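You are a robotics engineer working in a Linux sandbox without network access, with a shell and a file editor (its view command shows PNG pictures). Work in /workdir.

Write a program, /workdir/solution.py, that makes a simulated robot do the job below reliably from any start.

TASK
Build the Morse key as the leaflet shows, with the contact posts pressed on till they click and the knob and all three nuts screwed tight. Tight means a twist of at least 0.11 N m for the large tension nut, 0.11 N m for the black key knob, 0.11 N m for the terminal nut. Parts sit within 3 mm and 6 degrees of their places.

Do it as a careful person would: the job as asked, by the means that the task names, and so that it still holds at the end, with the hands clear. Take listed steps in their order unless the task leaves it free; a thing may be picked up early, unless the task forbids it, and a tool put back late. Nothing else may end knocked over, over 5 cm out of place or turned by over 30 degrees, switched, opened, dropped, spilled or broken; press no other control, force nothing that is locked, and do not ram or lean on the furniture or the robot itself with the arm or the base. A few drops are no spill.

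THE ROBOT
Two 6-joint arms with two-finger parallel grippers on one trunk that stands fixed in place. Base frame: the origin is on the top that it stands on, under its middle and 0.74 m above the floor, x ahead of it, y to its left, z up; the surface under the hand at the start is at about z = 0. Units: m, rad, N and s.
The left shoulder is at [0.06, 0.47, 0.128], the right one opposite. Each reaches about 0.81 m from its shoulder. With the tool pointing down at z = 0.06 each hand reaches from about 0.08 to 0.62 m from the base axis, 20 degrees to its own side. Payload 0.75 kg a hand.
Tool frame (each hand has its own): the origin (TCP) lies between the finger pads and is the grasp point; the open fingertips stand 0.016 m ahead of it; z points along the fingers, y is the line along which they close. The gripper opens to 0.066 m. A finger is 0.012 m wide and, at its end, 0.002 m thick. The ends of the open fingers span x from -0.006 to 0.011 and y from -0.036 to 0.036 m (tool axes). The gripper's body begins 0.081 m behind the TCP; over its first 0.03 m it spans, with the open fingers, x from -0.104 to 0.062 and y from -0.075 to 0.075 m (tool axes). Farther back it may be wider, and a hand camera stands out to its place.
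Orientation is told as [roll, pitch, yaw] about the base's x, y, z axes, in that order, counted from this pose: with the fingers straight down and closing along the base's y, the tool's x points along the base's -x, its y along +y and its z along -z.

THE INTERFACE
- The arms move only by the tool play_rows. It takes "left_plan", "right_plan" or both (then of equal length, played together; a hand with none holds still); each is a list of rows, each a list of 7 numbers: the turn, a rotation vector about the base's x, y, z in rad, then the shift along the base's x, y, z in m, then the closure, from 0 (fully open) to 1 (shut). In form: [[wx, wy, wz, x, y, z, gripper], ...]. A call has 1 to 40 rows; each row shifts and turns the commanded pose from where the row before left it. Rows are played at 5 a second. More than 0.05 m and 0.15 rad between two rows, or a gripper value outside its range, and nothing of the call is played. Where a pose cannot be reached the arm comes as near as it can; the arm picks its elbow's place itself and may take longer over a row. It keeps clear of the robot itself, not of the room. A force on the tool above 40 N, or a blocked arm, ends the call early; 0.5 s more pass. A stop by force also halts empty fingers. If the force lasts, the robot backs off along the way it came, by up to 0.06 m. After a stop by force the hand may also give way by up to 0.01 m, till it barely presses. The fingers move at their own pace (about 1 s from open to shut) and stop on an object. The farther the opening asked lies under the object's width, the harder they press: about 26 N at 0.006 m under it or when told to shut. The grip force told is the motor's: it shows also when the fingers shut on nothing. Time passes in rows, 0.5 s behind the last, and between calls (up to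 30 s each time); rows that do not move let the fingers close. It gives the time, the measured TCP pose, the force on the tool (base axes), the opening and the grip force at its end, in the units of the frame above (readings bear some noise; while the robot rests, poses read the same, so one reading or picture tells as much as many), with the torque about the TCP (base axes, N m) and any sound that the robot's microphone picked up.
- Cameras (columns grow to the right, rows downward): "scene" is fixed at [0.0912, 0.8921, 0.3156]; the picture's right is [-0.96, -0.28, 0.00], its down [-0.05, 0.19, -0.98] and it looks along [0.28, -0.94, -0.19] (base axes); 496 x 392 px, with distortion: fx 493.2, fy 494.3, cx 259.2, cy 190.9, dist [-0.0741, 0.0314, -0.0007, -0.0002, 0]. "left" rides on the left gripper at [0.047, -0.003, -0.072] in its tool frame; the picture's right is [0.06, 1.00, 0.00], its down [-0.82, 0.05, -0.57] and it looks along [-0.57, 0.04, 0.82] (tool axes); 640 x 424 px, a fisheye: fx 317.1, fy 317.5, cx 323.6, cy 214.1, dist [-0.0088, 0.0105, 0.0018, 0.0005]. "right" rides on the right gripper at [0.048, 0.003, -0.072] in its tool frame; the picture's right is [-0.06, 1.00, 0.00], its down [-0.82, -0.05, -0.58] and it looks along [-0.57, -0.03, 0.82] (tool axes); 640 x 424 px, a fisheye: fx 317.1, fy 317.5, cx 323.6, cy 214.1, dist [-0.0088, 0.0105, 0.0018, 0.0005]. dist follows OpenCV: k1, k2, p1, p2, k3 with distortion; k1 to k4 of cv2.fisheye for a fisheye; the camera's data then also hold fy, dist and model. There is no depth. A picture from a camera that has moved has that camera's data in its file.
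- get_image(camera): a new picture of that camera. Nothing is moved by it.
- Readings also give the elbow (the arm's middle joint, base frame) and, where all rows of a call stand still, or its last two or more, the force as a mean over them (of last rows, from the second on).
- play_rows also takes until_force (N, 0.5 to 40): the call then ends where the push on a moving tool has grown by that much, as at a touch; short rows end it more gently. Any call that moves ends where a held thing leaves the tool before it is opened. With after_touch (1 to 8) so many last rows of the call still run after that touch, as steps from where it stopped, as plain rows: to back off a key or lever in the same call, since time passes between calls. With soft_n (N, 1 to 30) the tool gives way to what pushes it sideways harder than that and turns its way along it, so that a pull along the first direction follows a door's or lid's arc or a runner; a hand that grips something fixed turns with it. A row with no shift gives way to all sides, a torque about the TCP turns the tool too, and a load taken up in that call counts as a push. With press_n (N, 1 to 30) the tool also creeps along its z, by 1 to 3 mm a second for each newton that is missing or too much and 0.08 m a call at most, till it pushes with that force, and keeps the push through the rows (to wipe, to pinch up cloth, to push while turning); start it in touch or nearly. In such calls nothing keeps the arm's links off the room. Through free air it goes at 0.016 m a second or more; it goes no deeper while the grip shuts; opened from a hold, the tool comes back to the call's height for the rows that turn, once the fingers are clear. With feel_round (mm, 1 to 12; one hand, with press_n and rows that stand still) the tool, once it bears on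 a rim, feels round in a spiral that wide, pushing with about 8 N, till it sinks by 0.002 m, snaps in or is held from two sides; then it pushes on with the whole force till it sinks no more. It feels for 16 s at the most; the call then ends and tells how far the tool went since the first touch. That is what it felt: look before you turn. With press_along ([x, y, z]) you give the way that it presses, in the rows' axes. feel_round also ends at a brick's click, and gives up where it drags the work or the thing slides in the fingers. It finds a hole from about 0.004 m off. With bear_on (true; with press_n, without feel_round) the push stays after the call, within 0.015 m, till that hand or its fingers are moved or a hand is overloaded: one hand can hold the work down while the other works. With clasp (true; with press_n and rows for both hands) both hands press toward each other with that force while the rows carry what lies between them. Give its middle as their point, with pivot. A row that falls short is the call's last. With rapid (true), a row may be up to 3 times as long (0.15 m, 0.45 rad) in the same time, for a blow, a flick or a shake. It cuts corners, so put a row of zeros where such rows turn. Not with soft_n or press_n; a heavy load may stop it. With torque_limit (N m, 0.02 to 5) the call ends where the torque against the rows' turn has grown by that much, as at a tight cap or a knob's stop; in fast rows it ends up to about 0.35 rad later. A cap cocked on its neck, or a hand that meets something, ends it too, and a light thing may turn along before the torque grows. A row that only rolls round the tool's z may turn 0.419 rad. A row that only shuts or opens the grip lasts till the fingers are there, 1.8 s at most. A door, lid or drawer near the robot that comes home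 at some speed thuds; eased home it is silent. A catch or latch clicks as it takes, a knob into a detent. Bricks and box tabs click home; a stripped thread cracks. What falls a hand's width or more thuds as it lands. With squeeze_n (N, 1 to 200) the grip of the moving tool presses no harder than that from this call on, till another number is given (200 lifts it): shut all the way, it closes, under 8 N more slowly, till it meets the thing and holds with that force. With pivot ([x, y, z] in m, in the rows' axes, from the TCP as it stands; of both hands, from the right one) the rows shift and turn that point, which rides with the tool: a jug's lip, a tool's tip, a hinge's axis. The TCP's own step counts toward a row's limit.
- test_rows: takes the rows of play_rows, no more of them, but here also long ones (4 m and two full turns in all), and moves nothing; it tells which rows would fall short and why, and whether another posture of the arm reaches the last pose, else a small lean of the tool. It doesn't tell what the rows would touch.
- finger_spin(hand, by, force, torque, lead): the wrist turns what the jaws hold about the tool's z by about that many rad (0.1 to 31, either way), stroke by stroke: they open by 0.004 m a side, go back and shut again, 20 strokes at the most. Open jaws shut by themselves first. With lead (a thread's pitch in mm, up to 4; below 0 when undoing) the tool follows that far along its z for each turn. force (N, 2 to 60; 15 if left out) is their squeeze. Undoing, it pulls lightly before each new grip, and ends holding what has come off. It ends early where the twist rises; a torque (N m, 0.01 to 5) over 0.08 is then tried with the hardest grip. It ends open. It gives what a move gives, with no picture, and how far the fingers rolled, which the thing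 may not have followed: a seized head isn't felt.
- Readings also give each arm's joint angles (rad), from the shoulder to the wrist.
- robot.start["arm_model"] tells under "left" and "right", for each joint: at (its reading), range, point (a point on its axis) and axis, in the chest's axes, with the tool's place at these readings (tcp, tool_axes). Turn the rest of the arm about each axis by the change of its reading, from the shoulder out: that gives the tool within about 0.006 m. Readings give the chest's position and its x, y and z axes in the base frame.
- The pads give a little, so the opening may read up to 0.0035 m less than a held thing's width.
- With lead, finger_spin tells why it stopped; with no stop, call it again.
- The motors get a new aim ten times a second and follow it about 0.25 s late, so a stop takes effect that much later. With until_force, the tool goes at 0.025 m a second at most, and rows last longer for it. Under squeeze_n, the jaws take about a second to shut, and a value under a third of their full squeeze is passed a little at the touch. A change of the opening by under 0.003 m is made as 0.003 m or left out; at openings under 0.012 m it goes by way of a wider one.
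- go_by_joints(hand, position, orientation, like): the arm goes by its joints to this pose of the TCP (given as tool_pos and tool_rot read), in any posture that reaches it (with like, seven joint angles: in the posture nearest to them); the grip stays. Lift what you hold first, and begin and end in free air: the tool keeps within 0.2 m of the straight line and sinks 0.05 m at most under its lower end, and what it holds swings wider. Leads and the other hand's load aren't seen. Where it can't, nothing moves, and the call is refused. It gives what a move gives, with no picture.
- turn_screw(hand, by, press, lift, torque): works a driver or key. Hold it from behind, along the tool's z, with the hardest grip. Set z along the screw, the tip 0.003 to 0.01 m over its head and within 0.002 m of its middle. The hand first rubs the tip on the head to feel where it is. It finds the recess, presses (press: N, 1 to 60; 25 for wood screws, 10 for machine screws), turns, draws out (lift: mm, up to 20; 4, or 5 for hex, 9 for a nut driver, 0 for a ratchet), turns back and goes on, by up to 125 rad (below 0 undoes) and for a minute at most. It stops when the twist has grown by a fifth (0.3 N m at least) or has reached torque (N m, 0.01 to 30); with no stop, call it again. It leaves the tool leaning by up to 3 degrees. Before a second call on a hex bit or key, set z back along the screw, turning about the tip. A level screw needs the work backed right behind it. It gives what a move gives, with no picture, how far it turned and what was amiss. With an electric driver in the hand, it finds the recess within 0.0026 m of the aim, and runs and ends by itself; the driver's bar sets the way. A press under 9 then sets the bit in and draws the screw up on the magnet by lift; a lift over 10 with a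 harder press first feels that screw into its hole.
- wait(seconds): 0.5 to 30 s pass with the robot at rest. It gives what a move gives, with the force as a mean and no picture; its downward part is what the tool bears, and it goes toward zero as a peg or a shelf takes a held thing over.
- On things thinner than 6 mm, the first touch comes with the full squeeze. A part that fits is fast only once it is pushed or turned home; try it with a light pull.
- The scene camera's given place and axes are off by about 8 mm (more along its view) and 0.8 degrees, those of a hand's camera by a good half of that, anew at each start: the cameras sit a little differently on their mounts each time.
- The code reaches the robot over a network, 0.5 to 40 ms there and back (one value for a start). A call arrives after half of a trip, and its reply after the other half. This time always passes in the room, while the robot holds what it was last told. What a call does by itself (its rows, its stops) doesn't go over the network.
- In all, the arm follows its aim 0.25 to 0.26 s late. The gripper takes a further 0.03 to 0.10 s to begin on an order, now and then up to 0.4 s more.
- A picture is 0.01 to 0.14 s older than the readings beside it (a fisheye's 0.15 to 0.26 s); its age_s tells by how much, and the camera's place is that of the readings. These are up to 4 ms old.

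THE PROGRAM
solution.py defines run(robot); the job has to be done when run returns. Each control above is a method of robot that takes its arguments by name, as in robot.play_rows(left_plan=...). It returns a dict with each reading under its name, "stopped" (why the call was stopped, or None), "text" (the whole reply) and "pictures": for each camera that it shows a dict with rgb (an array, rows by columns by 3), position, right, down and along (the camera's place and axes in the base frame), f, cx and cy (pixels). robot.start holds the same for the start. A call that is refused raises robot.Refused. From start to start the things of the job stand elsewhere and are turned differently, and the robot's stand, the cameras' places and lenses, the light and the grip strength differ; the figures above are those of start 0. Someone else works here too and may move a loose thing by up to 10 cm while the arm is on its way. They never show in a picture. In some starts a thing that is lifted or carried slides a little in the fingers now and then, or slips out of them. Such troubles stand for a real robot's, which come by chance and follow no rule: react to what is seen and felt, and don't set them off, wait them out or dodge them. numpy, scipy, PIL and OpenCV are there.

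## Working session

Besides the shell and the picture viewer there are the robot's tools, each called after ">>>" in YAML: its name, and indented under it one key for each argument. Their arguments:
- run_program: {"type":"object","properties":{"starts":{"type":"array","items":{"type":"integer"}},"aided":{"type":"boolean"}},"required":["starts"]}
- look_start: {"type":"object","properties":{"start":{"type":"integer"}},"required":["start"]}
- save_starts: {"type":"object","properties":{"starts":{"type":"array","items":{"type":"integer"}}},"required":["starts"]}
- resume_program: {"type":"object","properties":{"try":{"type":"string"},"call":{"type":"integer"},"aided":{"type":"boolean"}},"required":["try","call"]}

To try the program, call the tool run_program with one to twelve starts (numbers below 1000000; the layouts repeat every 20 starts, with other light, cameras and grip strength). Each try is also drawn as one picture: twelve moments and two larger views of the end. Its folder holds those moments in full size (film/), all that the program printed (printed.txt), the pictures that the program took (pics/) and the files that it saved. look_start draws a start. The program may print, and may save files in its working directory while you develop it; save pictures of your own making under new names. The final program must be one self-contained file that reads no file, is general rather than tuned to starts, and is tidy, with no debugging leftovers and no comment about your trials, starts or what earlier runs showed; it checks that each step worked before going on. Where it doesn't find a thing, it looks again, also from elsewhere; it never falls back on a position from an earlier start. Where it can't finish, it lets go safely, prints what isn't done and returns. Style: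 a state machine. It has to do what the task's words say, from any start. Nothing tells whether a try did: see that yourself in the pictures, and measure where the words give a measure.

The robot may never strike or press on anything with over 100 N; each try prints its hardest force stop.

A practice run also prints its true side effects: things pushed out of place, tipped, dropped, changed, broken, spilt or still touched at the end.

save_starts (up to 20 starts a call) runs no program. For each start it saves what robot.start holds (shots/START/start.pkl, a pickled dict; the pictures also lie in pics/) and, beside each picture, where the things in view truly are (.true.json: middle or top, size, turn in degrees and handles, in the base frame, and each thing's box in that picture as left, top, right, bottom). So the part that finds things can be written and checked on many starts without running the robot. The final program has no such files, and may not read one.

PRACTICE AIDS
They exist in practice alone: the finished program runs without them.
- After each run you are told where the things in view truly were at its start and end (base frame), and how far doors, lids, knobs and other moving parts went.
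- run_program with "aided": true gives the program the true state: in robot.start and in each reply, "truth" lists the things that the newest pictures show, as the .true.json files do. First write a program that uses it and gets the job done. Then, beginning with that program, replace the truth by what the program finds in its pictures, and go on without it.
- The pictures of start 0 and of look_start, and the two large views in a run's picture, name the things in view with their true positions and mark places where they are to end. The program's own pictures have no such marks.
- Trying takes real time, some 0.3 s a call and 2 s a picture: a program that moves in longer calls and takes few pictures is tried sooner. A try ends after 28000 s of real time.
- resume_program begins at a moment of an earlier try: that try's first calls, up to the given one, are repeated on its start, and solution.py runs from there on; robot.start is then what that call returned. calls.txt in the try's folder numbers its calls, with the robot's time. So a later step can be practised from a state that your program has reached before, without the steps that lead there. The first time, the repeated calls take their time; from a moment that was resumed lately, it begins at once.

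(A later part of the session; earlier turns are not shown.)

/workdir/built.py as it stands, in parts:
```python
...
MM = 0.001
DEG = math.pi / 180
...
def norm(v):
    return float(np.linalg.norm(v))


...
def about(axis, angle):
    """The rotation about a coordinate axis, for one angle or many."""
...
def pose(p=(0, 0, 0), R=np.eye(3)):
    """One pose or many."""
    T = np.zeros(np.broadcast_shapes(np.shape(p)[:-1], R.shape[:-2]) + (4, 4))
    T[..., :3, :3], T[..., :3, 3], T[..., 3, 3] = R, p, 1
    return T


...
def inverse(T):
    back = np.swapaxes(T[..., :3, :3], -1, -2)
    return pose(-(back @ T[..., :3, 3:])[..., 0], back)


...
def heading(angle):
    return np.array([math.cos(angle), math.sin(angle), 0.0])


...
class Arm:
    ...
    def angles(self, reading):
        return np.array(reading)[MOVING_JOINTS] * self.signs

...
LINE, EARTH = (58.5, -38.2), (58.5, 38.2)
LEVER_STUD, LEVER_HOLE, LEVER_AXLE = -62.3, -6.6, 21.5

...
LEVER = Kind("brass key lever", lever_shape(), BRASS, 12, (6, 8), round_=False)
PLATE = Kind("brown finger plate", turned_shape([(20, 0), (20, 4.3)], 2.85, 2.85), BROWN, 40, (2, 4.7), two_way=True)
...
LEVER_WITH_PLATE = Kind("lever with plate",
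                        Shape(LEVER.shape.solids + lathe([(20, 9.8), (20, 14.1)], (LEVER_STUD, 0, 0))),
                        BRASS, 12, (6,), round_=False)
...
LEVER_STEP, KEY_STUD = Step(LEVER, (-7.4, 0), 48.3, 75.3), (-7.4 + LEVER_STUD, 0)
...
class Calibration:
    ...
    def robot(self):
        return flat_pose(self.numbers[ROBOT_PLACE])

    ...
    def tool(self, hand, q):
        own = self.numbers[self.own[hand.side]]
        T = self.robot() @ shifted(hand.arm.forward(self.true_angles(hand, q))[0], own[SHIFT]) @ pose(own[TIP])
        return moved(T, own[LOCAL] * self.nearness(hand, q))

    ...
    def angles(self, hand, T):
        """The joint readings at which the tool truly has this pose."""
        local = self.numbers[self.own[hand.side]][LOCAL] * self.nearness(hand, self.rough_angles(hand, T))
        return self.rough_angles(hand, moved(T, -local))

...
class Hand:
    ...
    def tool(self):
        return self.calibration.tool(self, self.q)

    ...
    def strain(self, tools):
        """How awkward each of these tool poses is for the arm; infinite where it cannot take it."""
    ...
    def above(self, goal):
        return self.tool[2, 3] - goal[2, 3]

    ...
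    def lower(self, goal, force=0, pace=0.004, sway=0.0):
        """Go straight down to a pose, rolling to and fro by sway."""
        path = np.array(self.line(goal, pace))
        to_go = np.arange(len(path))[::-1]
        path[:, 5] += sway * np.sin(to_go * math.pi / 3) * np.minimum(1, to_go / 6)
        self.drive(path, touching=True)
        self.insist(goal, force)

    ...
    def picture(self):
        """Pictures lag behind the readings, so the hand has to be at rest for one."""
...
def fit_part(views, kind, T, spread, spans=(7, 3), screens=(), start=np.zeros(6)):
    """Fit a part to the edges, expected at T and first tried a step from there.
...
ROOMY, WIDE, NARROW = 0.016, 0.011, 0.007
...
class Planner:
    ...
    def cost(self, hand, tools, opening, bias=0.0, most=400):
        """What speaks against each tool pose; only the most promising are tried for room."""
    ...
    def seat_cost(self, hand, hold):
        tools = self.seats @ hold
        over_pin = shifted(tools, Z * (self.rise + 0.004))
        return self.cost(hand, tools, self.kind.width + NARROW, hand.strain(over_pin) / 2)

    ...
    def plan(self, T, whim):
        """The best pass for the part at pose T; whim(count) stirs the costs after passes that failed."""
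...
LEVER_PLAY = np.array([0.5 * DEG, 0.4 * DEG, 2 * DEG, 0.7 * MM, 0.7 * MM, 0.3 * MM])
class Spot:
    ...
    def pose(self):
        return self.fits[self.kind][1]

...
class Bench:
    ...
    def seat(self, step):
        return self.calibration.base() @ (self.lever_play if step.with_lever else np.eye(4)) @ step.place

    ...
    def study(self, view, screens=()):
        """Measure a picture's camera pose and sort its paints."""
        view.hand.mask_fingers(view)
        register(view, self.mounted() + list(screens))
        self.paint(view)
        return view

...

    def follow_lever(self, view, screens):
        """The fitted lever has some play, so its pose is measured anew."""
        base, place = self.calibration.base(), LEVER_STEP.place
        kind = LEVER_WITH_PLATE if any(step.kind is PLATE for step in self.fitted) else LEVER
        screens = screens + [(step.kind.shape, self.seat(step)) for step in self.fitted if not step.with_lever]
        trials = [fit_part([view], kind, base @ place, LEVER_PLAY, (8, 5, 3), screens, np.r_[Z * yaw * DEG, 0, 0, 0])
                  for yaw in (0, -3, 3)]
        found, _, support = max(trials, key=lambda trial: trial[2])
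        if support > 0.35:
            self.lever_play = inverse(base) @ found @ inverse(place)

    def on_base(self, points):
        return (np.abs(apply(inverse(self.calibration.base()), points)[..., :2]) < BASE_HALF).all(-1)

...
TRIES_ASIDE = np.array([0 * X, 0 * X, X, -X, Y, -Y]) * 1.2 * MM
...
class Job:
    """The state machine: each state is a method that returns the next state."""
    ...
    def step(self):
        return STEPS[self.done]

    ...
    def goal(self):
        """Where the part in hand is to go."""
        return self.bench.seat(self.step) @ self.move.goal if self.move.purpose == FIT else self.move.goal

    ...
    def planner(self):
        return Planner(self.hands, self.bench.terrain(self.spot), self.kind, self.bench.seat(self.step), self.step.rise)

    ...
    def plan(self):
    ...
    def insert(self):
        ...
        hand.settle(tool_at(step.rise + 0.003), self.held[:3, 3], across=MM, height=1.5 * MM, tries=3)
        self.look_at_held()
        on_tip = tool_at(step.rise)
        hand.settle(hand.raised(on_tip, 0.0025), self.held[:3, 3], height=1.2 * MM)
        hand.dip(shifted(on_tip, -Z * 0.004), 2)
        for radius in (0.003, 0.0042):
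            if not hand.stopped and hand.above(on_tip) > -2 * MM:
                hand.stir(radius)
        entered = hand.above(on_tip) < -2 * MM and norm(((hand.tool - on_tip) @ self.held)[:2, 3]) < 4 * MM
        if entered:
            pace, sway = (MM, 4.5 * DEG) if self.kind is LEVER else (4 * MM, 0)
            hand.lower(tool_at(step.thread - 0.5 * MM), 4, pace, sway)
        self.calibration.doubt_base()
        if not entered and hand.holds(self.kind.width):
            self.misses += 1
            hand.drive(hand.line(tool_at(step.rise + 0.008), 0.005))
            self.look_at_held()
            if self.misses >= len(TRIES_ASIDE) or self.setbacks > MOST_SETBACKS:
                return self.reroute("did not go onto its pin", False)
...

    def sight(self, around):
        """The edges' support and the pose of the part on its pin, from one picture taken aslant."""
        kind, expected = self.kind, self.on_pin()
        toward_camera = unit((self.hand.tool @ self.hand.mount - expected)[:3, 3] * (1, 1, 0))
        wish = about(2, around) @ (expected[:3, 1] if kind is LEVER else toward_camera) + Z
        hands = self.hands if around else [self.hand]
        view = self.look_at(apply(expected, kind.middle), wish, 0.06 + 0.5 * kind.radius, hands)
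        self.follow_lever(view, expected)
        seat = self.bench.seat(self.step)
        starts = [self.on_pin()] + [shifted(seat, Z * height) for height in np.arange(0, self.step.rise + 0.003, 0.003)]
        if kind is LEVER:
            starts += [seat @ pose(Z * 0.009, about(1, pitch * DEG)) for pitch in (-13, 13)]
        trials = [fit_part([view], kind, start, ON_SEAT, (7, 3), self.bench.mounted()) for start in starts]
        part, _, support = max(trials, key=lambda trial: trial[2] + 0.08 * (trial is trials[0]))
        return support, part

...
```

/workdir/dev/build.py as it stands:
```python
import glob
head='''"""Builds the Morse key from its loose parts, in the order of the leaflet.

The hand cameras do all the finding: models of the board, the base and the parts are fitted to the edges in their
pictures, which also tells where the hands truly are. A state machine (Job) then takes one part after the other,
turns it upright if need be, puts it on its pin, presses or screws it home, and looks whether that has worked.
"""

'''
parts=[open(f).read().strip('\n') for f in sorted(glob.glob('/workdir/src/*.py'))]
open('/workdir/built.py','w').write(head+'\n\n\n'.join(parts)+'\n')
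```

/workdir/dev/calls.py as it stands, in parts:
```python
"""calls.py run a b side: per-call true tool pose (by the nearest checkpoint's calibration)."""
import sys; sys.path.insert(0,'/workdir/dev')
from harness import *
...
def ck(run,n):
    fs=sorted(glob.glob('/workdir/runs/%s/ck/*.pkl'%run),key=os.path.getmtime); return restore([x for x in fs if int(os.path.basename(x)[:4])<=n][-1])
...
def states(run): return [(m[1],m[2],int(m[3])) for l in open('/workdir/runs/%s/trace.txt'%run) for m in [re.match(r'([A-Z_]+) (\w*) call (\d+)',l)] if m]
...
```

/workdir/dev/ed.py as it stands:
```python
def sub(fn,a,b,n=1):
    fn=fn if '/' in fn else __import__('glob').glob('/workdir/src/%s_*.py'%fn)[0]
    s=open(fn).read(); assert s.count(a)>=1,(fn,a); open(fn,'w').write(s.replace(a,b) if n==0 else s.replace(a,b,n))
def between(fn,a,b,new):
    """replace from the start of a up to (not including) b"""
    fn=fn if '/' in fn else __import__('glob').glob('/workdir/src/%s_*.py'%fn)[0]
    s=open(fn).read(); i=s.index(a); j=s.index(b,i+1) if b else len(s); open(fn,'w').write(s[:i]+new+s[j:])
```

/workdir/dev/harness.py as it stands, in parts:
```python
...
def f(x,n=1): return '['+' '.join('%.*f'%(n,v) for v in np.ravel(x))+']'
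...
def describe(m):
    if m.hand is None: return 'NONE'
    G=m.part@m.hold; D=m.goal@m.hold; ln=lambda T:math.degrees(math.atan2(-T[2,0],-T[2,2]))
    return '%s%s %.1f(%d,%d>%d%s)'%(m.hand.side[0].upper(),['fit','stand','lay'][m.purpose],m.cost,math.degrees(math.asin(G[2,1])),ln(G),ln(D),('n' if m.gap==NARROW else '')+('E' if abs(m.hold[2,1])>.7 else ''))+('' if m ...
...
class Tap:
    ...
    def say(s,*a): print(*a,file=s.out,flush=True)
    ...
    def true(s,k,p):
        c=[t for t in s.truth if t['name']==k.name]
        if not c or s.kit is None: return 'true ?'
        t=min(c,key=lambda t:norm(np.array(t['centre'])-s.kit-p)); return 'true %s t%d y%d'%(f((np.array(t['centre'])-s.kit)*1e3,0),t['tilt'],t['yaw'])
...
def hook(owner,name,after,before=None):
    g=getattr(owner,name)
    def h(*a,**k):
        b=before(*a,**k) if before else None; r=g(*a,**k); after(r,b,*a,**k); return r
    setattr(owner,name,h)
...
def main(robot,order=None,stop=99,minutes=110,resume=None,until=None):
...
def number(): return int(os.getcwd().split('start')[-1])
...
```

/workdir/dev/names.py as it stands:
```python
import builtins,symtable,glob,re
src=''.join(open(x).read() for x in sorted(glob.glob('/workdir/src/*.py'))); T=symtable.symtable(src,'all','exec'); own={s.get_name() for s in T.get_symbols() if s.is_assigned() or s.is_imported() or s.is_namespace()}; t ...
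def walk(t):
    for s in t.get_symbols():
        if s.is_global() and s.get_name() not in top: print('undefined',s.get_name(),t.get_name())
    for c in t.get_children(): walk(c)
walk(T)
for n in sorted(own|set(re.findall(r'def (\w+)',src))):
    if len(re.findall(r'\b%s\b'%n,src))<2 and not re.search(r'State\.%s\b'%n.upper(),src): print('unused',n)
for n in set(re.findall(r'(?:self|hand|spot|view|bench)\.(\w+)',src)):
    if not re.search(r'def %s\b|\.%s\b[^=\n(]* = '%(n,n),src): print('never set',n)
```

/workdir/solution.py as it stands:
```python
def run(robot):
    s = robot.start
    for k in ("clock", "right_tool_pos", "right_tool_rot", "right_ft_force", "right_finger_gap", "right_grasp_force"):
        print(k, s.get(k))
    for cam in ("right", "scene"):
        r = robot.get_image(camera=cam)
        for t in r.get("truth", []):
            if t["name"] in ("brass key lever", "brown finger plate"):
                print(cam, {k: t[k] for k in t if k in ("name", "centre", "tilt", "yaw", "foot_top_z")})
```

>>> resume_program:
  try: "030_start123"
  call: 690
  aided: true

```text
start 123: the program ran to its end; ended at 927 s after 2 calls; force stops 0; side effects: key plate is still touched; key plate does not stay where it was left; picture: runs/032_start123/film.png
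truly, at the start (base frame, m): brass bearing cradle middle [0.494, -0.047, 0.027], turned 51.0 degrees; coil spring middle [0.344, -0.171, 0.02], turned 153.0 degrees; brass key lever middle [0.362, -0.245, 0.03], turned -90.0 degrees; white bush middle [0.465, 0.181, 0.014], turned -20.0 degrees; brown finger plate middle [0.43, -0.31, 0.02], turned -90.0 degrees; green collar middle [0.47, 0.241, 0.007], turned 1.0 degrees; red collar middle [0.269, -0.235, 0.015], turned -69.0 degrees; contact post middle [0.486, -0.099, 0.017], turned 67.0 degrees; contact post middle [0.489, -0.189, 0.017], turned -121.0 degrees; large tension nut middle [0.38, -0.175, 0.017], turned -90.0 degrees; black key knob middle [0.34, -0.31, 0.024], turned -90.0 degrees; terminal nut middle [0.301, 0.073, 0.017], turned -54.0 degrees; terminal nut middle [0.236, -0.015, 0.017], turned 100.0 degrees; morse key base middle [0.37, -0.07, 0.043], turned -90.0 degrees; beige job board middle [0.37, -0.07, 0.012], turned -90.0 degrees; duster middle [0.352, 0.401, 0.018], its own corners [[0.282, 0.376, 0.001], [0.23, 0.428, 0.007], [0.5, 0.406, 0.001], [0.378, 0.286, 0.001]], 28% lying open
truly, at the end (base frame, m): brass bearing cradle middle [0.383, -0.072, 0.044], turned -91.0 degrees; coil spring middle [0.354, -0.071, 0.037], turned 130.0 degrees; brass key lever middle [0.359, -0.072, 0.069], turned -94.0 degrees; white bush middle [0.465, 0.181, 0.013], turned -20.0 degrees; brown finger plate middle [0.3, -0.065, 0.066], turned -59.0 degrees; green collar middle [0.428, -0.035, 0.034], turned 35.0 degrees; red collar middle [0.426, -0.111, 0.034], turned -52.0 degrees; contact post middle [0.327, -0.071, 0.037], turned -111.0 degrees; contact post middle [0.419, -0.073, 0.037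], turned -63.0 degrees; large tension nut middle [0.38, -0.175, 0.016], turned -90.0 degrees; black key knob middle [0.34, -0.31, 0.023], turned -90.0 degrees; terminal nut middle [0.426, -0.111, 0.046], turned -109.0 degrees; terminal nut middle [0.428, -0.035, 0.046], turned 44.0 degrees; morse key base middle [0.369, -0.072, 0.042], turned -91.0 degrees; beige job board middle [0.37, -0.07, 0.012], turned -90.0 degrees; duster middle [0.352, 0.401, 0.018], its own corners [[0.282, 0.376, 0.001], [0.23, 0.428, 0.007], [0.5, 0.406, 0.001], [0.378, 0.286, 0.001]], 28% lying open
clock 926.9
right_tool_pos [0.3075, -0.07, 0.0737]
right_tool_rot [-0.023, 0.017, 0.906]
right_ft_force [5.3, 11.4, 13.0]
right_finger_gap 0.0378
right_grasp_force 32.7
right {'name': 'brass key lever', 'centre': [0.359, -0.072, 0.069], 'yaw': -94.0, 'tilt': 16, 'foot_top_z': [0.039, 0.1]}
right {'name': 'brown finger plate', 'centre': [0.3, -0.065, 0.066], 'yaw': -59.0, 'tilt': 13, 'foot_top_z': [0.057, 0.074]}
scene {'name': 'brass key lever', 'centre': [0.359, -0.072, 0.069], 'yaw': -94.0, 'tilt': 16, 'foot_top_z': [0.039, 0.1]}
scene {'name': 'brown finger plate', 'centre': [0.3, -0.065, 0.066], 'yaw': -59.0, 'tilt': 13, 'foot_top_z': [0.057, 0.074]}
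```

>>> resume_program:
  try: "030_start123"
  call: 689
  aided: true

```text
start 123: the program ran to its end; ended at 926 s after 2 calls; force stops 0; side effects: key plate is still touched; picture: runs/033_start123/film.png
truly, at the start (base frame, m): brass bearing cradle middle [0.494, -0.047, 0.027], turned 51.0 degrees; coil spring middle [0.344, -0.171, 0.02], turned 153.0 degrees; brass key lever middle [0.362, -0.245, 0.03], turned -90.0 degrees; white bush middle [0.465, 0.181, 0.014], turned -20.0 degrees; brown finger plate middle [0.43, -0.31, 0.02], turned -90.0 degrees; green collar middle [0.47, 0.241, 0.007], turned 1.0 degrees; red collar middle [0.269, -0.235, 0.015], turned -69.0 degrees; contact post middle [0.486, -0.099, 0.017], turned 67.0 degrees; contact post middle [0.489, -0.189, 0.017], turned -121.0 degrees; large tension nut middle [0.38, -0.175, 0.017], turned -90.0 degrees; black key knob middle [0.34, -0.31, 0.024], turned -90.0 degrees; terminal nut middle [0.301, 0.073, 0.017], turned -54.0 degrees; terminal nut middle [0.236, -0.015, 0.017], turned 100.0 degrees; morse key base middle [0.37, -0.07, 0.043], turned -90.0 degrees; beige job board middle [0.37, -0.07, 0.012], turned -90.0 degrees; duster middle [0.352, 0.401, 0.018], its own corners [[0.282, 0.376, 0.001], [0.23, 0.428, 0.007], [0.5, 0.406, 0.001], [0.378, 0.286, 0.001]], 28% lying open
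truly, at the end (base frame, m): brass bearing cradle middle [0.383, -0.072, 0.044], turned -91.0 degrees; coil spring middle [0.354, -0.071, 0.038], turned 131.0 degrees; brass key lever middle [0.359, -0.072, 0.065], turned -92.0 degrees; white bush middle [0.465, 0.181, 0.014], turned -20.0 degrees; brown finger plate middle [0.299, -0.068, 0.07], turned -62.0 degrees; green collar middle [0.428, -0.035, 0.035], turned 35.0 degrees; red collar middle [0.426, -0.111, 0.035], turned -52.0 degrees; contact post middle [0.327, -0.071, 0.038], turned -111.0 degrees; contact post middle [0.419, -0.073, 0.038], turned -63.0 degrees; large tension nut middle [0.38, -0.175, 0.016], turned -90.0 degrees; black key knob middle [0.34, -0.31, 0.024], turned -90.0 degrees; terminal nut middle [0.426, -0.111, 0.046], turned -109.0 degrees; terminal nut middle [0.428, -0.035, 0.046], turned 44.0 degrees; morse key base middle [0.369, -0.072, 0.043], turned -91.0 degrees; beige job board middle [0.37, -0.07, 0.012], turned -90.0 degrees; duster middle [0.352, 0.401, 0.018], its own corners [[0.282, 0.376, 0.001], [0.23, 0.428, 0.007], [0.5, 0.406, 0.001], [0.378, 0.286, 0.001]], 28% lying open
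clock 925.6
right_tool_pos [0.3072, -0.0722, 0.0795]
right_tool_rot [-0.027, 0.051, 0.908]
right_ft_force [-4.9, -7.1, 5.1]
right_finger_gap 0.0382
right_grasp_force 32.7
right {'name': 'brass key lever', 'centre': [0.359, -0.072, 0.065], 'yaw': -92.0, 'tilt': 8, 'foot_top_z': [0.043, 0.087]}
right {'name': 'brown finger plate', 'centre': [0.299, -0.068, 0.07], 'yaw': -62.0, 'tilt': 1, 'foot_top_z': [0.068, 0.073]}
scene {'name': 'brass key lever', 'centre': [0.359, -0.072, 0.065], 'yaw': -92.0, 'tilt': 8, 'foot_top_z': [0.043, 0.087]}
scene {'name': 'brown finger plate', 'centre': [0.299, -0.068, 0.07], 'yaw': -62.0, 'tilt': 1, 'foot_top_z': [0.068, 0.073]}
```

>>> resume_program:
  try: "030_start123"
  call: 688
  aided: true

```text
start 123: the program ran to its end; ended at 924 s after 2 calls; force stops 0; side effects: key plate is still touched; picture: runs/034_start123/film.png
truly, at the start (base frame, m): brass bearing cradle middle [0.494, -0.047, 0.027], turned 51.0 degrees; coil spring middle [0.344, -0.171, 0.02], turned 153.0 degrees; brass key lever middle [0.362, -0.245, 0.03], turned -90.0 degrees; white bush middle [0.465, 0.181, 0.014], turned -20.0 degrees; brown finger plate middle [0.43, -0.31, 0.02], turned -90.0 degrees; green collar middle [0.47, 0.241, 0.007], turned 1.0 degrees; red collar middle [0.269, -0.235, 0.015], turned -69.0 degrees; contact post middle [0.486, -0.099, 0.017], turned 67.0 degrees; contact post middle [0.489, -0.189, 0.017], turned -121.0 degrees; large tension nut middle [0.38, -0.175, 0.017], turned -90.0 degrees; black key knob middle [0.34, -0.31, 0.024], turned -90.0 degrees; terminal nut middle [0.301, 0.073, 0.017], turned -54.0 degrees; terminal nut middle [0.236, -0.015, 0.017], turned 100.0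 degrees; morse key base middle [0.37, -0.07, 0.043], turned -90.0 degrees; beige job board middle [0.37, -0.07, 0.012], turned -90.0 degrees; duster middle [0.352, 0.401, 0.018], its own corners [[0.282, 0.376, 0.001], [0.23, 0.428, 0.007], [0.5, 0.406, 0.001], [0.378, 0.286, 0.001]], 28% lying open
truly, at the end (base frame, m): brass bearing cradle middle [0.383, -0.072, 0.045], turned -91.0 degrees; coil spring middle [0.354, -0.071, 0.038], turned 131.0 degrees; brass key lever middle [0.361, -0.071, 0.06], turned -91.0 degrees; white bush middle [0.465, 0.181, 0.014], turned -20.0 degrees; brown finger plate middle [0.299, -0.069, 0.077], turned -62.0 degrees; green collar middle [0.428, -0.035, 0.035], turned 35.0 degrees; red collar middle [0.426, -0.111, 0.035], turned -52.0 degrees; contact post middle [0.327, -0.071, 0.038], turned -111.0 degrees; contact post middle [0.419, -0.073, 0.038], turned -63.0 degrees; large tension nut middle [0.38, -0.175, 0.017], turned -90.0 degrees; black key knob middle [0.34, -0.31, 0.024], turned -90.0 degrees; terminal nut middle [0.426, -0.111, 0.046], turned -109.0 degrees; terminal nut middle [0.428, -0.035, 0.046], turned 44.0 degrees; morse key base middle [0.369, -0.072, 0.043], turned -91.0 degrees; beige job board middle [0.37, -0.07, 0.012], turned -90.0 degrees; duster middle [0.352, 0.401, 0.018], its own corners [[0.282, 0.376, 0.001], [0.23, 0.428, 0.007], [0.5, 0.406, 0.001], [0.378, 0.286, 0.001]], 28% lying open
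clock 924.0
right_tool_pos [0.3075, -0.0732, 0.0865]
right_tool_rot [-0.025, 0.044, 0.906]
right_ft_force [-6.4, -9.3, -2.7]
right_finger_gap 0.0382
right_grasp_force 32.7
right {'name': 'brass key lever', 'centre': [0.361, -0.071, 0.06], 'yaw': -91.0, 'tilt': 0, 'foot_top_z': [0.048, 0.072]}
right {'name': 'brown finger plate', 'centre': [0.299, -0.069, 0.077], 'yaw': -62.0, 'tilt': 1, 'foot_top_z': [0.075, 0.08]}
scene {'name': 'brass key lever', 'centre': [0.361, -0.071, 0.06], 'yaw': -91.0, 'tilt': 0, 'foot_top_z': [0.048, 0.072]}
scene {'name': 'brown finger plate', 'centre': [0.299, -0.069, 0.077], 'yaw': -62.0, 'tilt': 1, 'foot_top_z': [0.075, 0.08]}
```

```bash
cd /workdir; cp tmp/solution_029.py solution.py; for f in runs/027_*/trace.txt runs/024_*/trace.txt; do echo "== $f $(grep -m1 '^CARRY plate' $f | cut -c1-24)"; awk '/^INSERT plate/{p=1} /^CHECK plate/{p=0} p' $f | grep -E 'dip|lower|push|stir' | cut -c1-100; done | head -150; cat dev/seg.sh
```

```text
== runs/027_start41/trace.txt CARRY plate call 712 sim
    push 2 [-0.9 -0.3 -3.1] F [-1.7, -4.6, 1.7]
   dip 2 [-0.8 0.2 -0.2 -1.4 -0.4 -1.6] F [-1.7, -4.6, 1.7]
   lower 1 [-0.2 0.4 -0.0 -1.0 -0.3 -3.4] F [-0.1, 3.4, 7.0] 
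== runs/027_start45/trace.txt CARRY plate call 695 sim
   dip 1 [-0.4 0.6 -0.3 0.3 -0.2 -0.5] F [-2.9, -6.2, -0.1]
   lower 1 [-0.2 -0.0 0.1 -0.8 1.2 -1.5] F [3.5, 5.4, 9.3] 
== runs/027_start52/trace.txt CARRY plate call 736 sim
    push 2 [-0.5 -1.5 -6.3] F [-8.1, -19.1, -2.4]
   dip 2 [-1.0 0.4 0.6 -0.8 -2.1 -4.4] F [-8.1, -19.1, -2.4]
   lower 1 [-0.1 -0.2 -0.1 -0.7 0.1 0.7] F [5.4, 11.0, -0.5] 
== runs/027_start53/trace.txt CARRY plate call 711 sim
    push 2 [-1.5 -0.5 -2.6] F [-7.9, -18.1, 0.3]
   dip 2 [-1.6 1.1 0.1 -1.2 -0.8 -0.1] F [-7.9, -18.1, 0.3]
    push 2 [-0.3 -1.3 0.2] F [-0.4, -0.9, -5.2]
    push 2 [-0.0 -0.0 0.1] F [5.8, 13.4, 0.6]
   lower 3 [0.2 -0.3 -0.2 0.0 -0.2 1.5] F [5.8, 13.4, 0.6] 
== runs/027_start54/trace.txt CARRY plate call 705 sim
   dip 1 [-0.4 0.6 0.0 -0.7 0.1 -0.1] F [-6.1, -10.4, -0.7]
   lower 1 [-0.1 0.1 0.1 -1.6 0.4 0.2] F [5.1, 7.3, 10.6] 
== runs/027_start57/trace.txt CARRY plate call 697 sim
    push 2 [-0.2 -0.2 -2.9] F [-1.1, -3.9, 2.5]
   dip 2 [0.1 0.1 -0.1 -0.8 0.1 1.9] F [-1.1, -3.9, 2.5]
    push 2 [0.1 0.1 -1.7] F [3.5, 8.2, 9.8]
   lower 2 [0.1 0.0 0.0 -0.1 0.9 0.6] F [3.5, 8.2, 9.8] 
== runs/027_start58/trace.txt CARRY plate call 849 sim
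    push 2 [-0.1 -0.1 -0.3] F [-2.1, -1.3, 5.0]
   dip 2 [0.1 -0.0 0.3 -0.9 0.4 1.7] F [-2.1, -1.3, 5.0]
    push 2 [-0.4 -0.3 -0.7] F [0.9, 4.8, 11.2]
   lower 2 [0.2 -0.2 -0.3 -0.5 -0.1 0.6] F [0.9, 4.8, 11.2] 
== runs/027_start59/trace.txt CARRY plate call 617 sim
    push 2 [-0.5 -1.2 -6.0] F [-9.3, -22.6, -2.9]
   dip 2 [-2.0 0.7 -0.0 -0.3 -1.1 -4.8] F [-9.3, -22.6, -2.9]
    push 2 [0.0 -0.2 -0.0] F [4.5, 12.6, -1.8]
    push 2 [-0.0 -0.0 -0.1] F [8.5, 23.7, 5.1]
   lower 3 [0.3 -0.1 -0.1 -0.2 0.5 1.3] F [8.5, 23.7, 5.1] 
== runs/027_start60/trace.txt CARRY plate call 693 sim
    push 2 [-0.2 0.5 -0.5] F [2.8, 8.5, 8.2]
   dip 2 [0.2 0.2 -0.3 0.2 0.8 2.2] F [2.8, 8.5, 8.2]
    stir 0.003 [0.1 -0.3 -4.1] F [2.5, 6.6, 5.2]
    push 2 [0.0 0.1 -0.4] F [8.8, 19.8, 1.0]
    push 2 [-0.1 0.0 0.1] F [3.1, 7.1, -1.9]
   lower 3 [0.7 -0.3 0.1 0.1 1.3 2.6] F [3.1, 7.1, -1.9] 
== runs/027_start67/trace.txt CARRY plate call 649 sim
   dip 1 [-1.1 0.1 0.0 -0.4 -0.3 -3.5] F [-8.1, -17.0, -2.7]
    push 2 [0.1 -0.2 0.0] F [9.6, 22.3, 2.6]
    push 2 [0.0 0.0 0.0] F [0.0, 2.8, -3.0]
   lower 3 [0.3 -0.1 0.0 0.8 0.3 1.3] F [0.0, 2.8, -3.0] 
== runs/027_start68/trace.txt CARRY plate call 608 sim
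   dip 1 [-0.3 0.3 0.4 0.5 -0.5 -1.9] F [-5.4, -18.3, -1.4]
   lower 1 [0.2 -0.5 -0.1 -0.2 1.1 -0.7] F [3.1, 13.8, 9.1] 
== runs/027_start70/trace.txt CARRY plate call 823 sim
   dip 1 [-1.2 1.1 -0.5 -0.3 -0.8 -2.8] F [-7.1, -13.4, -1.1]
    push 2 [-0.1 -0.2 -0.2] F [7.6, 12.4, -0.3]
    push 2 [0.0 -0.1 -0.1] F [12.0, 22.6, 3.2]
   lower 3 [0.4 -0.3 0.4 0.1 -0.0 1.1] F [12.0, 22.6, 3.2] 
== runs/024_start33/trace.txt CARRY plate call 741 sim
   lower 1 [0.2 0.0 0.2 0.0 0.1 -2.4] F [2.7, 5.7, 5.6] 
   lower 1 [0.3 -0.1 0.2 0.1 1.0 0.1] F [3.5, 8.8, 10.9] 
== runs/024_start34/trace.txt CARRY plate call 777 sim
   lower 1 [0.1 0.5 0.1 -0.1 -1.2 0.5] F [2.1, 5.9, 5.3] 
    push [-0 -0 -2] [-0.2 0.1 -1.0] F [6.1, 9.9, 11.2]
   lower 2 [0.0 0.3 0.1 -0.7 0.6 0.2] F [6.1, 9.9, 11.2] 
== runs/024_start35/trace.txt CARRY plate call 941 sim
   lower 1 [0.0 -0.1 -0.2 -0.1 -1.0 0.6] F [-1.9, -2.0, 5.5] 
    push [-0 -0 -2] [0.3 0.5 -0.5] F [-1.5, 0.9, 9.1]
   lower 2 [0.4 -0.1 0.1 -0.1 -0.2 0.8] F [-1.5, 0.9, 9.1] 
== runs/024_start36/trace.txt CARRY plate call 603 sim
    push [-0 -0 -2] [0.3 0.0 -1.6] F [0.9, 2.2, 6.5]
   lower 2 [0.1 0.2 0.2 0.2 0.5 0.1] F [0.9, 2.2, 6.5] 
    push [-0 -0 -2] [0.1 0.2 -0.2] F [2.0, 3.4, 10.0]
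   lower 2 [0.1 0.1 0.2 -0.1 0.3 0.8] F [2.0, 3.4, 10.0] 
== runs/024_start37/trace.txt CARRY plate call 674 sim
   lower 1 [-0.1 -0.1 0.1 0.0 -0.5 -0.0] F [1.6, 4.2, 6.0] 
    push [-0 -0 -2] [0.1 0.3 -0.2] F [1.7, 5.8, 11.2]
   lower 2 [0.3 -0.1 -0.2 -0.1 -0.2 1.0] F [1.7, 5.8, 11.2] 
== runs/024_start38/trace.txt CARRY plate call 893 sim
   lower 1 [0.0 -0.1 0.1 -0.6 -0.9 -0.8] F [1.6, 2.9, 6.3] 
   lower 1 [0.2 -0.2 0.1 -0.1 -0.3 0.7] F [1.4, 2.9, 8.7] 
== runs/024_start39/trace.txt CARRY plate call 942 sim
    push [-0 -0 -2] [0.2 0.2 -1.0] F [7.8, 22.4, 2.8]
   lower 2 [0.5 -0.1 -0.1 0.7 2.4 2.9] F [7.8, 22.4, 2.8] 
    stir [-0 -0 -2] [-0.6 -2.6 -2.5] F [-2.6, -7.3, -5.5]
    push [-0 -0 -2] [0.1 0.3 -0.9] F [2.7, 2.3, 8.7]
    push [-0 -0 -2] [-0.1 0.4 -0.9] F [-0.4, -3.0, 7.9]
   lower 3 [0.6 -0.2 -0.1 -0.5 2.2 0.4] F [-0.4, -3.0, 7.9] 
== runs/024_start40/trace.txt CARRY plate call 665 sim
    push [-0 -0 -2] [-0.0 0.2 0.1] F [10.5, 21.8, 1.7]
   lower 2 [0.1 -0.2 -0.2 0.8 0.1 1.4] F [10.5, 21.8, 1.7] 
   lower 1 [0.1 -0.2 0.1 0.5 0.2 0.2] F [4.0, 6.4, 6.6] 
== runs/024_start46/trace.txt CARRY plate call 766 sim
   lower 1 [0.4 -0.2 -0.1 0.1 1.2 0.4] F [0.4, -0.7, 4.0] 
    push [-0 -0 -2] [-0.2 0.2 -0.4] F [0.3, 5.1, 11.0]
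   lower 2 [0.3 -0.2 -0.0 0.3 1.7 0.6] F [0.3, 5.1, 11.0] 
== runs/024_start47/trace.txt CARRY plate call 815 sim
   lower 1 [0.2 0.1 -0.1 0.2 0.1 -0.5] F [-1.5, -3.7, 1.9] 
    push [-0 -0 -2] [0.2 0.6 -0.8] F [3.4, 7.8, 7.7]
   lower 2 [0.3 -0.1 -0.1 0.0 0.8 0.9] F [3.4, 7.8, 7.7] 
== runs/024_start48/trace.txt CARRY plate call 794 sim
    push [-0 -0 -2] [-0.0 -0.3 -3.1] F [1.6, 6.0, 7.1]
   lower 2 [0.5 -0.1 -0.0 0.3 0.8 -1.1] F [1.6, 6.0, 7.1] 
   lower 1 [0.1 -0.2 -0.1 0.7 0.6 1.0] F [0.7, 1.3, 5.1] 
== runs/024_start50/trace.txt CARRY plate call 865 sim
   lower 1 [-0.3 0.1 -0.0 -0.5 -1.2 -2.5] F [2.6, 6.1, 5.9] 
    push [-0 -0 -2] [-0.4 -0.5 -2.0] F [5.0, 9.8, 11.2]
   lower 2 [-0.0 0.0 0.0 -0.9 -0.4 -0.8] F [5.0, 9.8, 11.2] 
#!/bin/bash
# seg.sh run from to : condensed trace between two call numbers
awk -v a=$2 -v b=$3 '/^[A-Z_]+ .* call /{for(i=1;i<=NF;i++) if($i=="call") n=$(i+1)+0} n>=a && n<=b {print}' /workdir/runs/$1/trace.txt | grep -v " reg True" | sed 's/ sim [0-9]* real.*//; s/(the readings.*//; s/-0\.0/0/g; s/ 0\.0/ 0/g; s/\[0\.0/[0/g; s/^ *//' | cut -c1-170 | awk '/^[A-Z_]+ .* call /{printf "\n%s:", $0; next} {printf " %s;", $0}'; echo
```

```bash
cd /workdir
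cat > tmp/e2.py <<'EOF'
import sys; sys.path.insert(0,'/workdir/dev')
from ed import *
sub('e',"LEVER_STUD, LEVER_HOLE, LEVER_AXLE = -62.3, -6.6, 21.5","LEVER_STUD, LEVER_HEEL, LEVER_HOLE, LEVER_AXLE = -62.3, -37.9, -6.6, 21.5")
between('k',"    def follow_lever(self, view, screens):","    def on_base(self, points):",'''    def fit_lever(self, view, screens, T, yaw=0.0):
        """The edges' support and the pose of the fitted lever, expected at T and first tried turned by yaw."""
        kind = LEVER_WITH_PLATE if any(step.kind is PLATE for step in self.fitted) else LEVER
        screens = screens + [(step.kind.shape, self.seat(step)) for step in self.fitted if not step.with_lever]
        found, _, support = fit_part([view], kind, T, LEVER_PLAY, (8, 5, 3), screens, np.r_[Z * yaw, 0, 0, 0])
        return support, found

    def follow_lever(self, view, screens):
        """The fitted lever has some play, so its pose is measured anew."""
        base, place = self.calibration.base(), LEVER_STEP.place
        trials = [self.fit_lever(view, screens, base @ place, yaw * DEG) for yaw in (0, -3, 3)]
        support, found = max(trials, key=lambda trial: trial[0])
        if support > 0.35:
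            self.lever_play = inverse(base) @ found @ inverse(place)

    def stud_sunk(self, view, screens):
        """How far the lever's stud is pressed down: till the tension nut is on, the lever can rock on the front post."""
        heel, pitches = pose(X * LEVER_HEEL * MM), np.arange(0, 17, 2) * DEG
        rocked = self.seat(LEVER_STEP) @ heel @ pose(R=about(1, -pitches)) @ inverse(heel)
        supports = [self.fit_lever(view, screens, T)[0] for T in rocked]
        return (LEVER_HEEL - LEVER_STUD) * MM * pitches[np.argmax(supports)]

''')
sub('j','''        return self.cost(hand, tools, self.kind.width + NARROW, hand.strain(over_pin) / 2)''','''        # While the plate goes on, the lever has to show between the fingers.
        askew = 25 * (1 + tools[:, :3, 0] @ self.seats[0, :3, 0]) * (self.kind is PLATE)
        return self.cost(hand, tools, self.kind.width + NARROW, hand.strain(over_pin) / 2 + askew)''')
sub('l','''        entered = hand.above(on_tip) < -2 * MM and norm(((hand.tool - on_tip) @ self.held)[:2, 3]) < 4 * MM
        if entered:
''','''        depth = -hand.above(on_tip) - self.pin_sunk()
        entered = depth > 2 * MM and norm(((hand.tool - on_tip) @ self.held)[:2, 3]) < 4 * MM
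        if entered and self.kind is PLATE:
            hand.lower(tool_at(0.004))
        elif entered:
''')
sub('l','''    def sight(self, around):''','''    def pin_sunk(self):
        """How far the pin has given way under the part; only the stud of the still loose lever can."""
        if self.kind is not PLATE:
            return 0.0
        screens = [(PLATE.shape, self.hand.tool @ self.held)]
        return self.bench.stud_sunk(self.bench.study(self.hand.picture(), screens), screens)

    def sight(self, around):''')
EOF
python tmp/e2.py; python dev/build.py; python dev/names.py; awk 'length>120' built.py; head -30 dev/lib.py
cat > tmp/stub_plate.py <<'EOF'
import sys; sys.path.insert(0,'/workdir/dev')
from harness import *
import harness
def run(robot):
    n=number(); rng=np.random.default_rng(n); plain=lib.TRIES_ASIDE.copy(); box={}
    a=rng.uniform(0,6.28)+np.arange(4)*1.57
    forced=np.array([heading(x)*r*MM for x,r in zip(a,rng.permutation([1.5,2.2,3,4]))]+[0*X]*3)
    g=Job.insert
    def insert(job):
        box['R']=job.robot
        lib.TRIES_ASIDE=forced if job.kind is PLATE else plain
        if job.kind is PLATE: job.robot.say('   aside',f(forced[job.misses%7]*1e3))
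        return g(job)
    Job.insert=insert
    def sunk(r,b,B,v,screens):
        R=box['R']; heel=pose(X*LEVER_HEEL*MM); P=np.arange(0,17,2)*DEG
        S=[B.fit_lever(v,screens,T)[0] for T in B.seat(LEVER_STEP)@heel@pose(R=about(1,-P))@inverse(heel)]
        R.say('   SUNK %.1f depth %.1f'%(r*1e3,72.3-screens[0][1][2,3]*1e3),f(S,2),R.true(LEVER,0*Z),R.true(PLATE,0*Z),'yaw %.0f'%(math.degrees(math.atan2(-v.hand.tool[1,0],-v.hand.tool[0,0]))))
    hook(Bench,'stud_sunk',sunk)
    main(robot,order=[0,2,3,8,9],stop=5,minutes=50)
EOF
cp tmp/stub_plate.py solution.py; ls tmp/halt 2>/dev/null; cat > tmp/b9.py <<'EOF'
import sys; sys.path.insert(0,'/workdir/dev')
from calls import *
for run in ('027_start41','027_start52','027_start59'):
    n=[c for s,k,c in states(run) if s=='PLAN' and k=='plate'][0]; job=ck(run,n)[0]
    job.spot=job.spot or [s for s in job.bench.spots if s.kind is PLATE][0]
    m=job.planner().plan(job.spot.pose,np.zeros); T=job.bench.seat(job.step)@m.goal@m.hold; print(run,describe(m),f(T[:3,0],2),f(m.hand.angles(T),2))
EOF
python tmp/b9.py
```

```text
unused run
never set SIZE
never set CORNER
        """How far the lever's stud is pressed down: till the tension nut is on, the lever can rock on the front post."""
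"""Loads all src modules into one namespace (as the built solution has them)."""
import glob,os
os.environ.setdefault('OPENBLAS_NUM_THREADS','1')
for _f in sorted(glob.glob('/workdir/src/*.py')):
    exec(compile(open(_f).read(),_f,'exec'),globals())
import os
np.set_printoptions(precision=2,suppress=True,linewidth=200)
def draw(view,items,scale=2,crop=None,rot=False):
    """items: (shape, pose in camera frame[, colour])"""
    im=cv2.resize(view.rgb,None,fx=scale,fy=scale,interpolation=cv2.INTER_CUBIC)
    for it in items:
        sh,L=it[:2]; col=it[2] if len(it)>2 else (255,0,255)
        idx=sh.seen_from(inverse(L)[:3,3]); uv=view.pixels(apply(L,sh.edges[idx,0]))
        for u in uv[view.shows(uv)]:
            cv2.circle(im,tuple(np.round(((u+0.5)*scale-0.5)*8).astype(int)),7,col,-1,cv2.LINE_AA,3)
    if crop is not None:
        c,w=crop; im=cv2.getRectSubPix(im,(int(2*w*scale),)*2,tuple(float(x) for x in (np.array(c)+0.5)*scale))
    return im[::-1,::-1].copy() if rot else im
def look_at(view,c,half,n,up=Z,T=None):
    """pinhole crop centred on world point c; half-width in m at that point"""
    T=view.camera if T is None else T
    d=unit(c-T[:3,3]); r=unit(np.cross(d,up+1e-3*T[:3,1])); dn=np.cross(d,r)
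    u,w=np.meshgrid(np.linspace(-half,half,n),np.linspace(-half,half,n))
    pts=c+u[...,None]*r+w[...,None]*dn
    im=cv2.remap(view.rgb,view.pixels(apply(inverse(T),pts)).astype(np.float32),None,cv2.INTER_CUBIC)
    def proj(P):
        q=P-T[:3,3]; s=norm(c-T[:3,3])/(q@d)
        return np.stack([q@r*s,q@dn*s],-1)/half*(n-1)/2+(n-1)/2
    return im,proj
def bright(im): return np.clip((im/255.)**.8*290,0,255).astype(np.uint8)
027_start41 Rfit 0.1(0,0>0) [-0.99 0.12 0.02] [1.11 0.39 1.55 0.04 1.22 1.26]
027_start52 Rfit 5.5(0,18>18) [-0.87 -0.39 -0.29] [1.25 0.83 0.83 -0.24 1.27 0.82]
027_start59 Rfit 0.1(0,0>0) [-1.00 0.02 0.03] [1.20 0.69 1.03 0.04 1.41 1.25]
```

```bash
cd /workdir; python - <<'EOF'
import sys; sys.path.insert(0,'/workdir/dev')
from ed import *
sub('k',"""How far the lever's stud is pressed down: till the tension nut is on, the lever can rock on the front post.""","""How far the lever's stud is pressed down; without its nut, the lever rocks on the front post.""")
EOF
python dev/build.py
```

```text
(no output)
```

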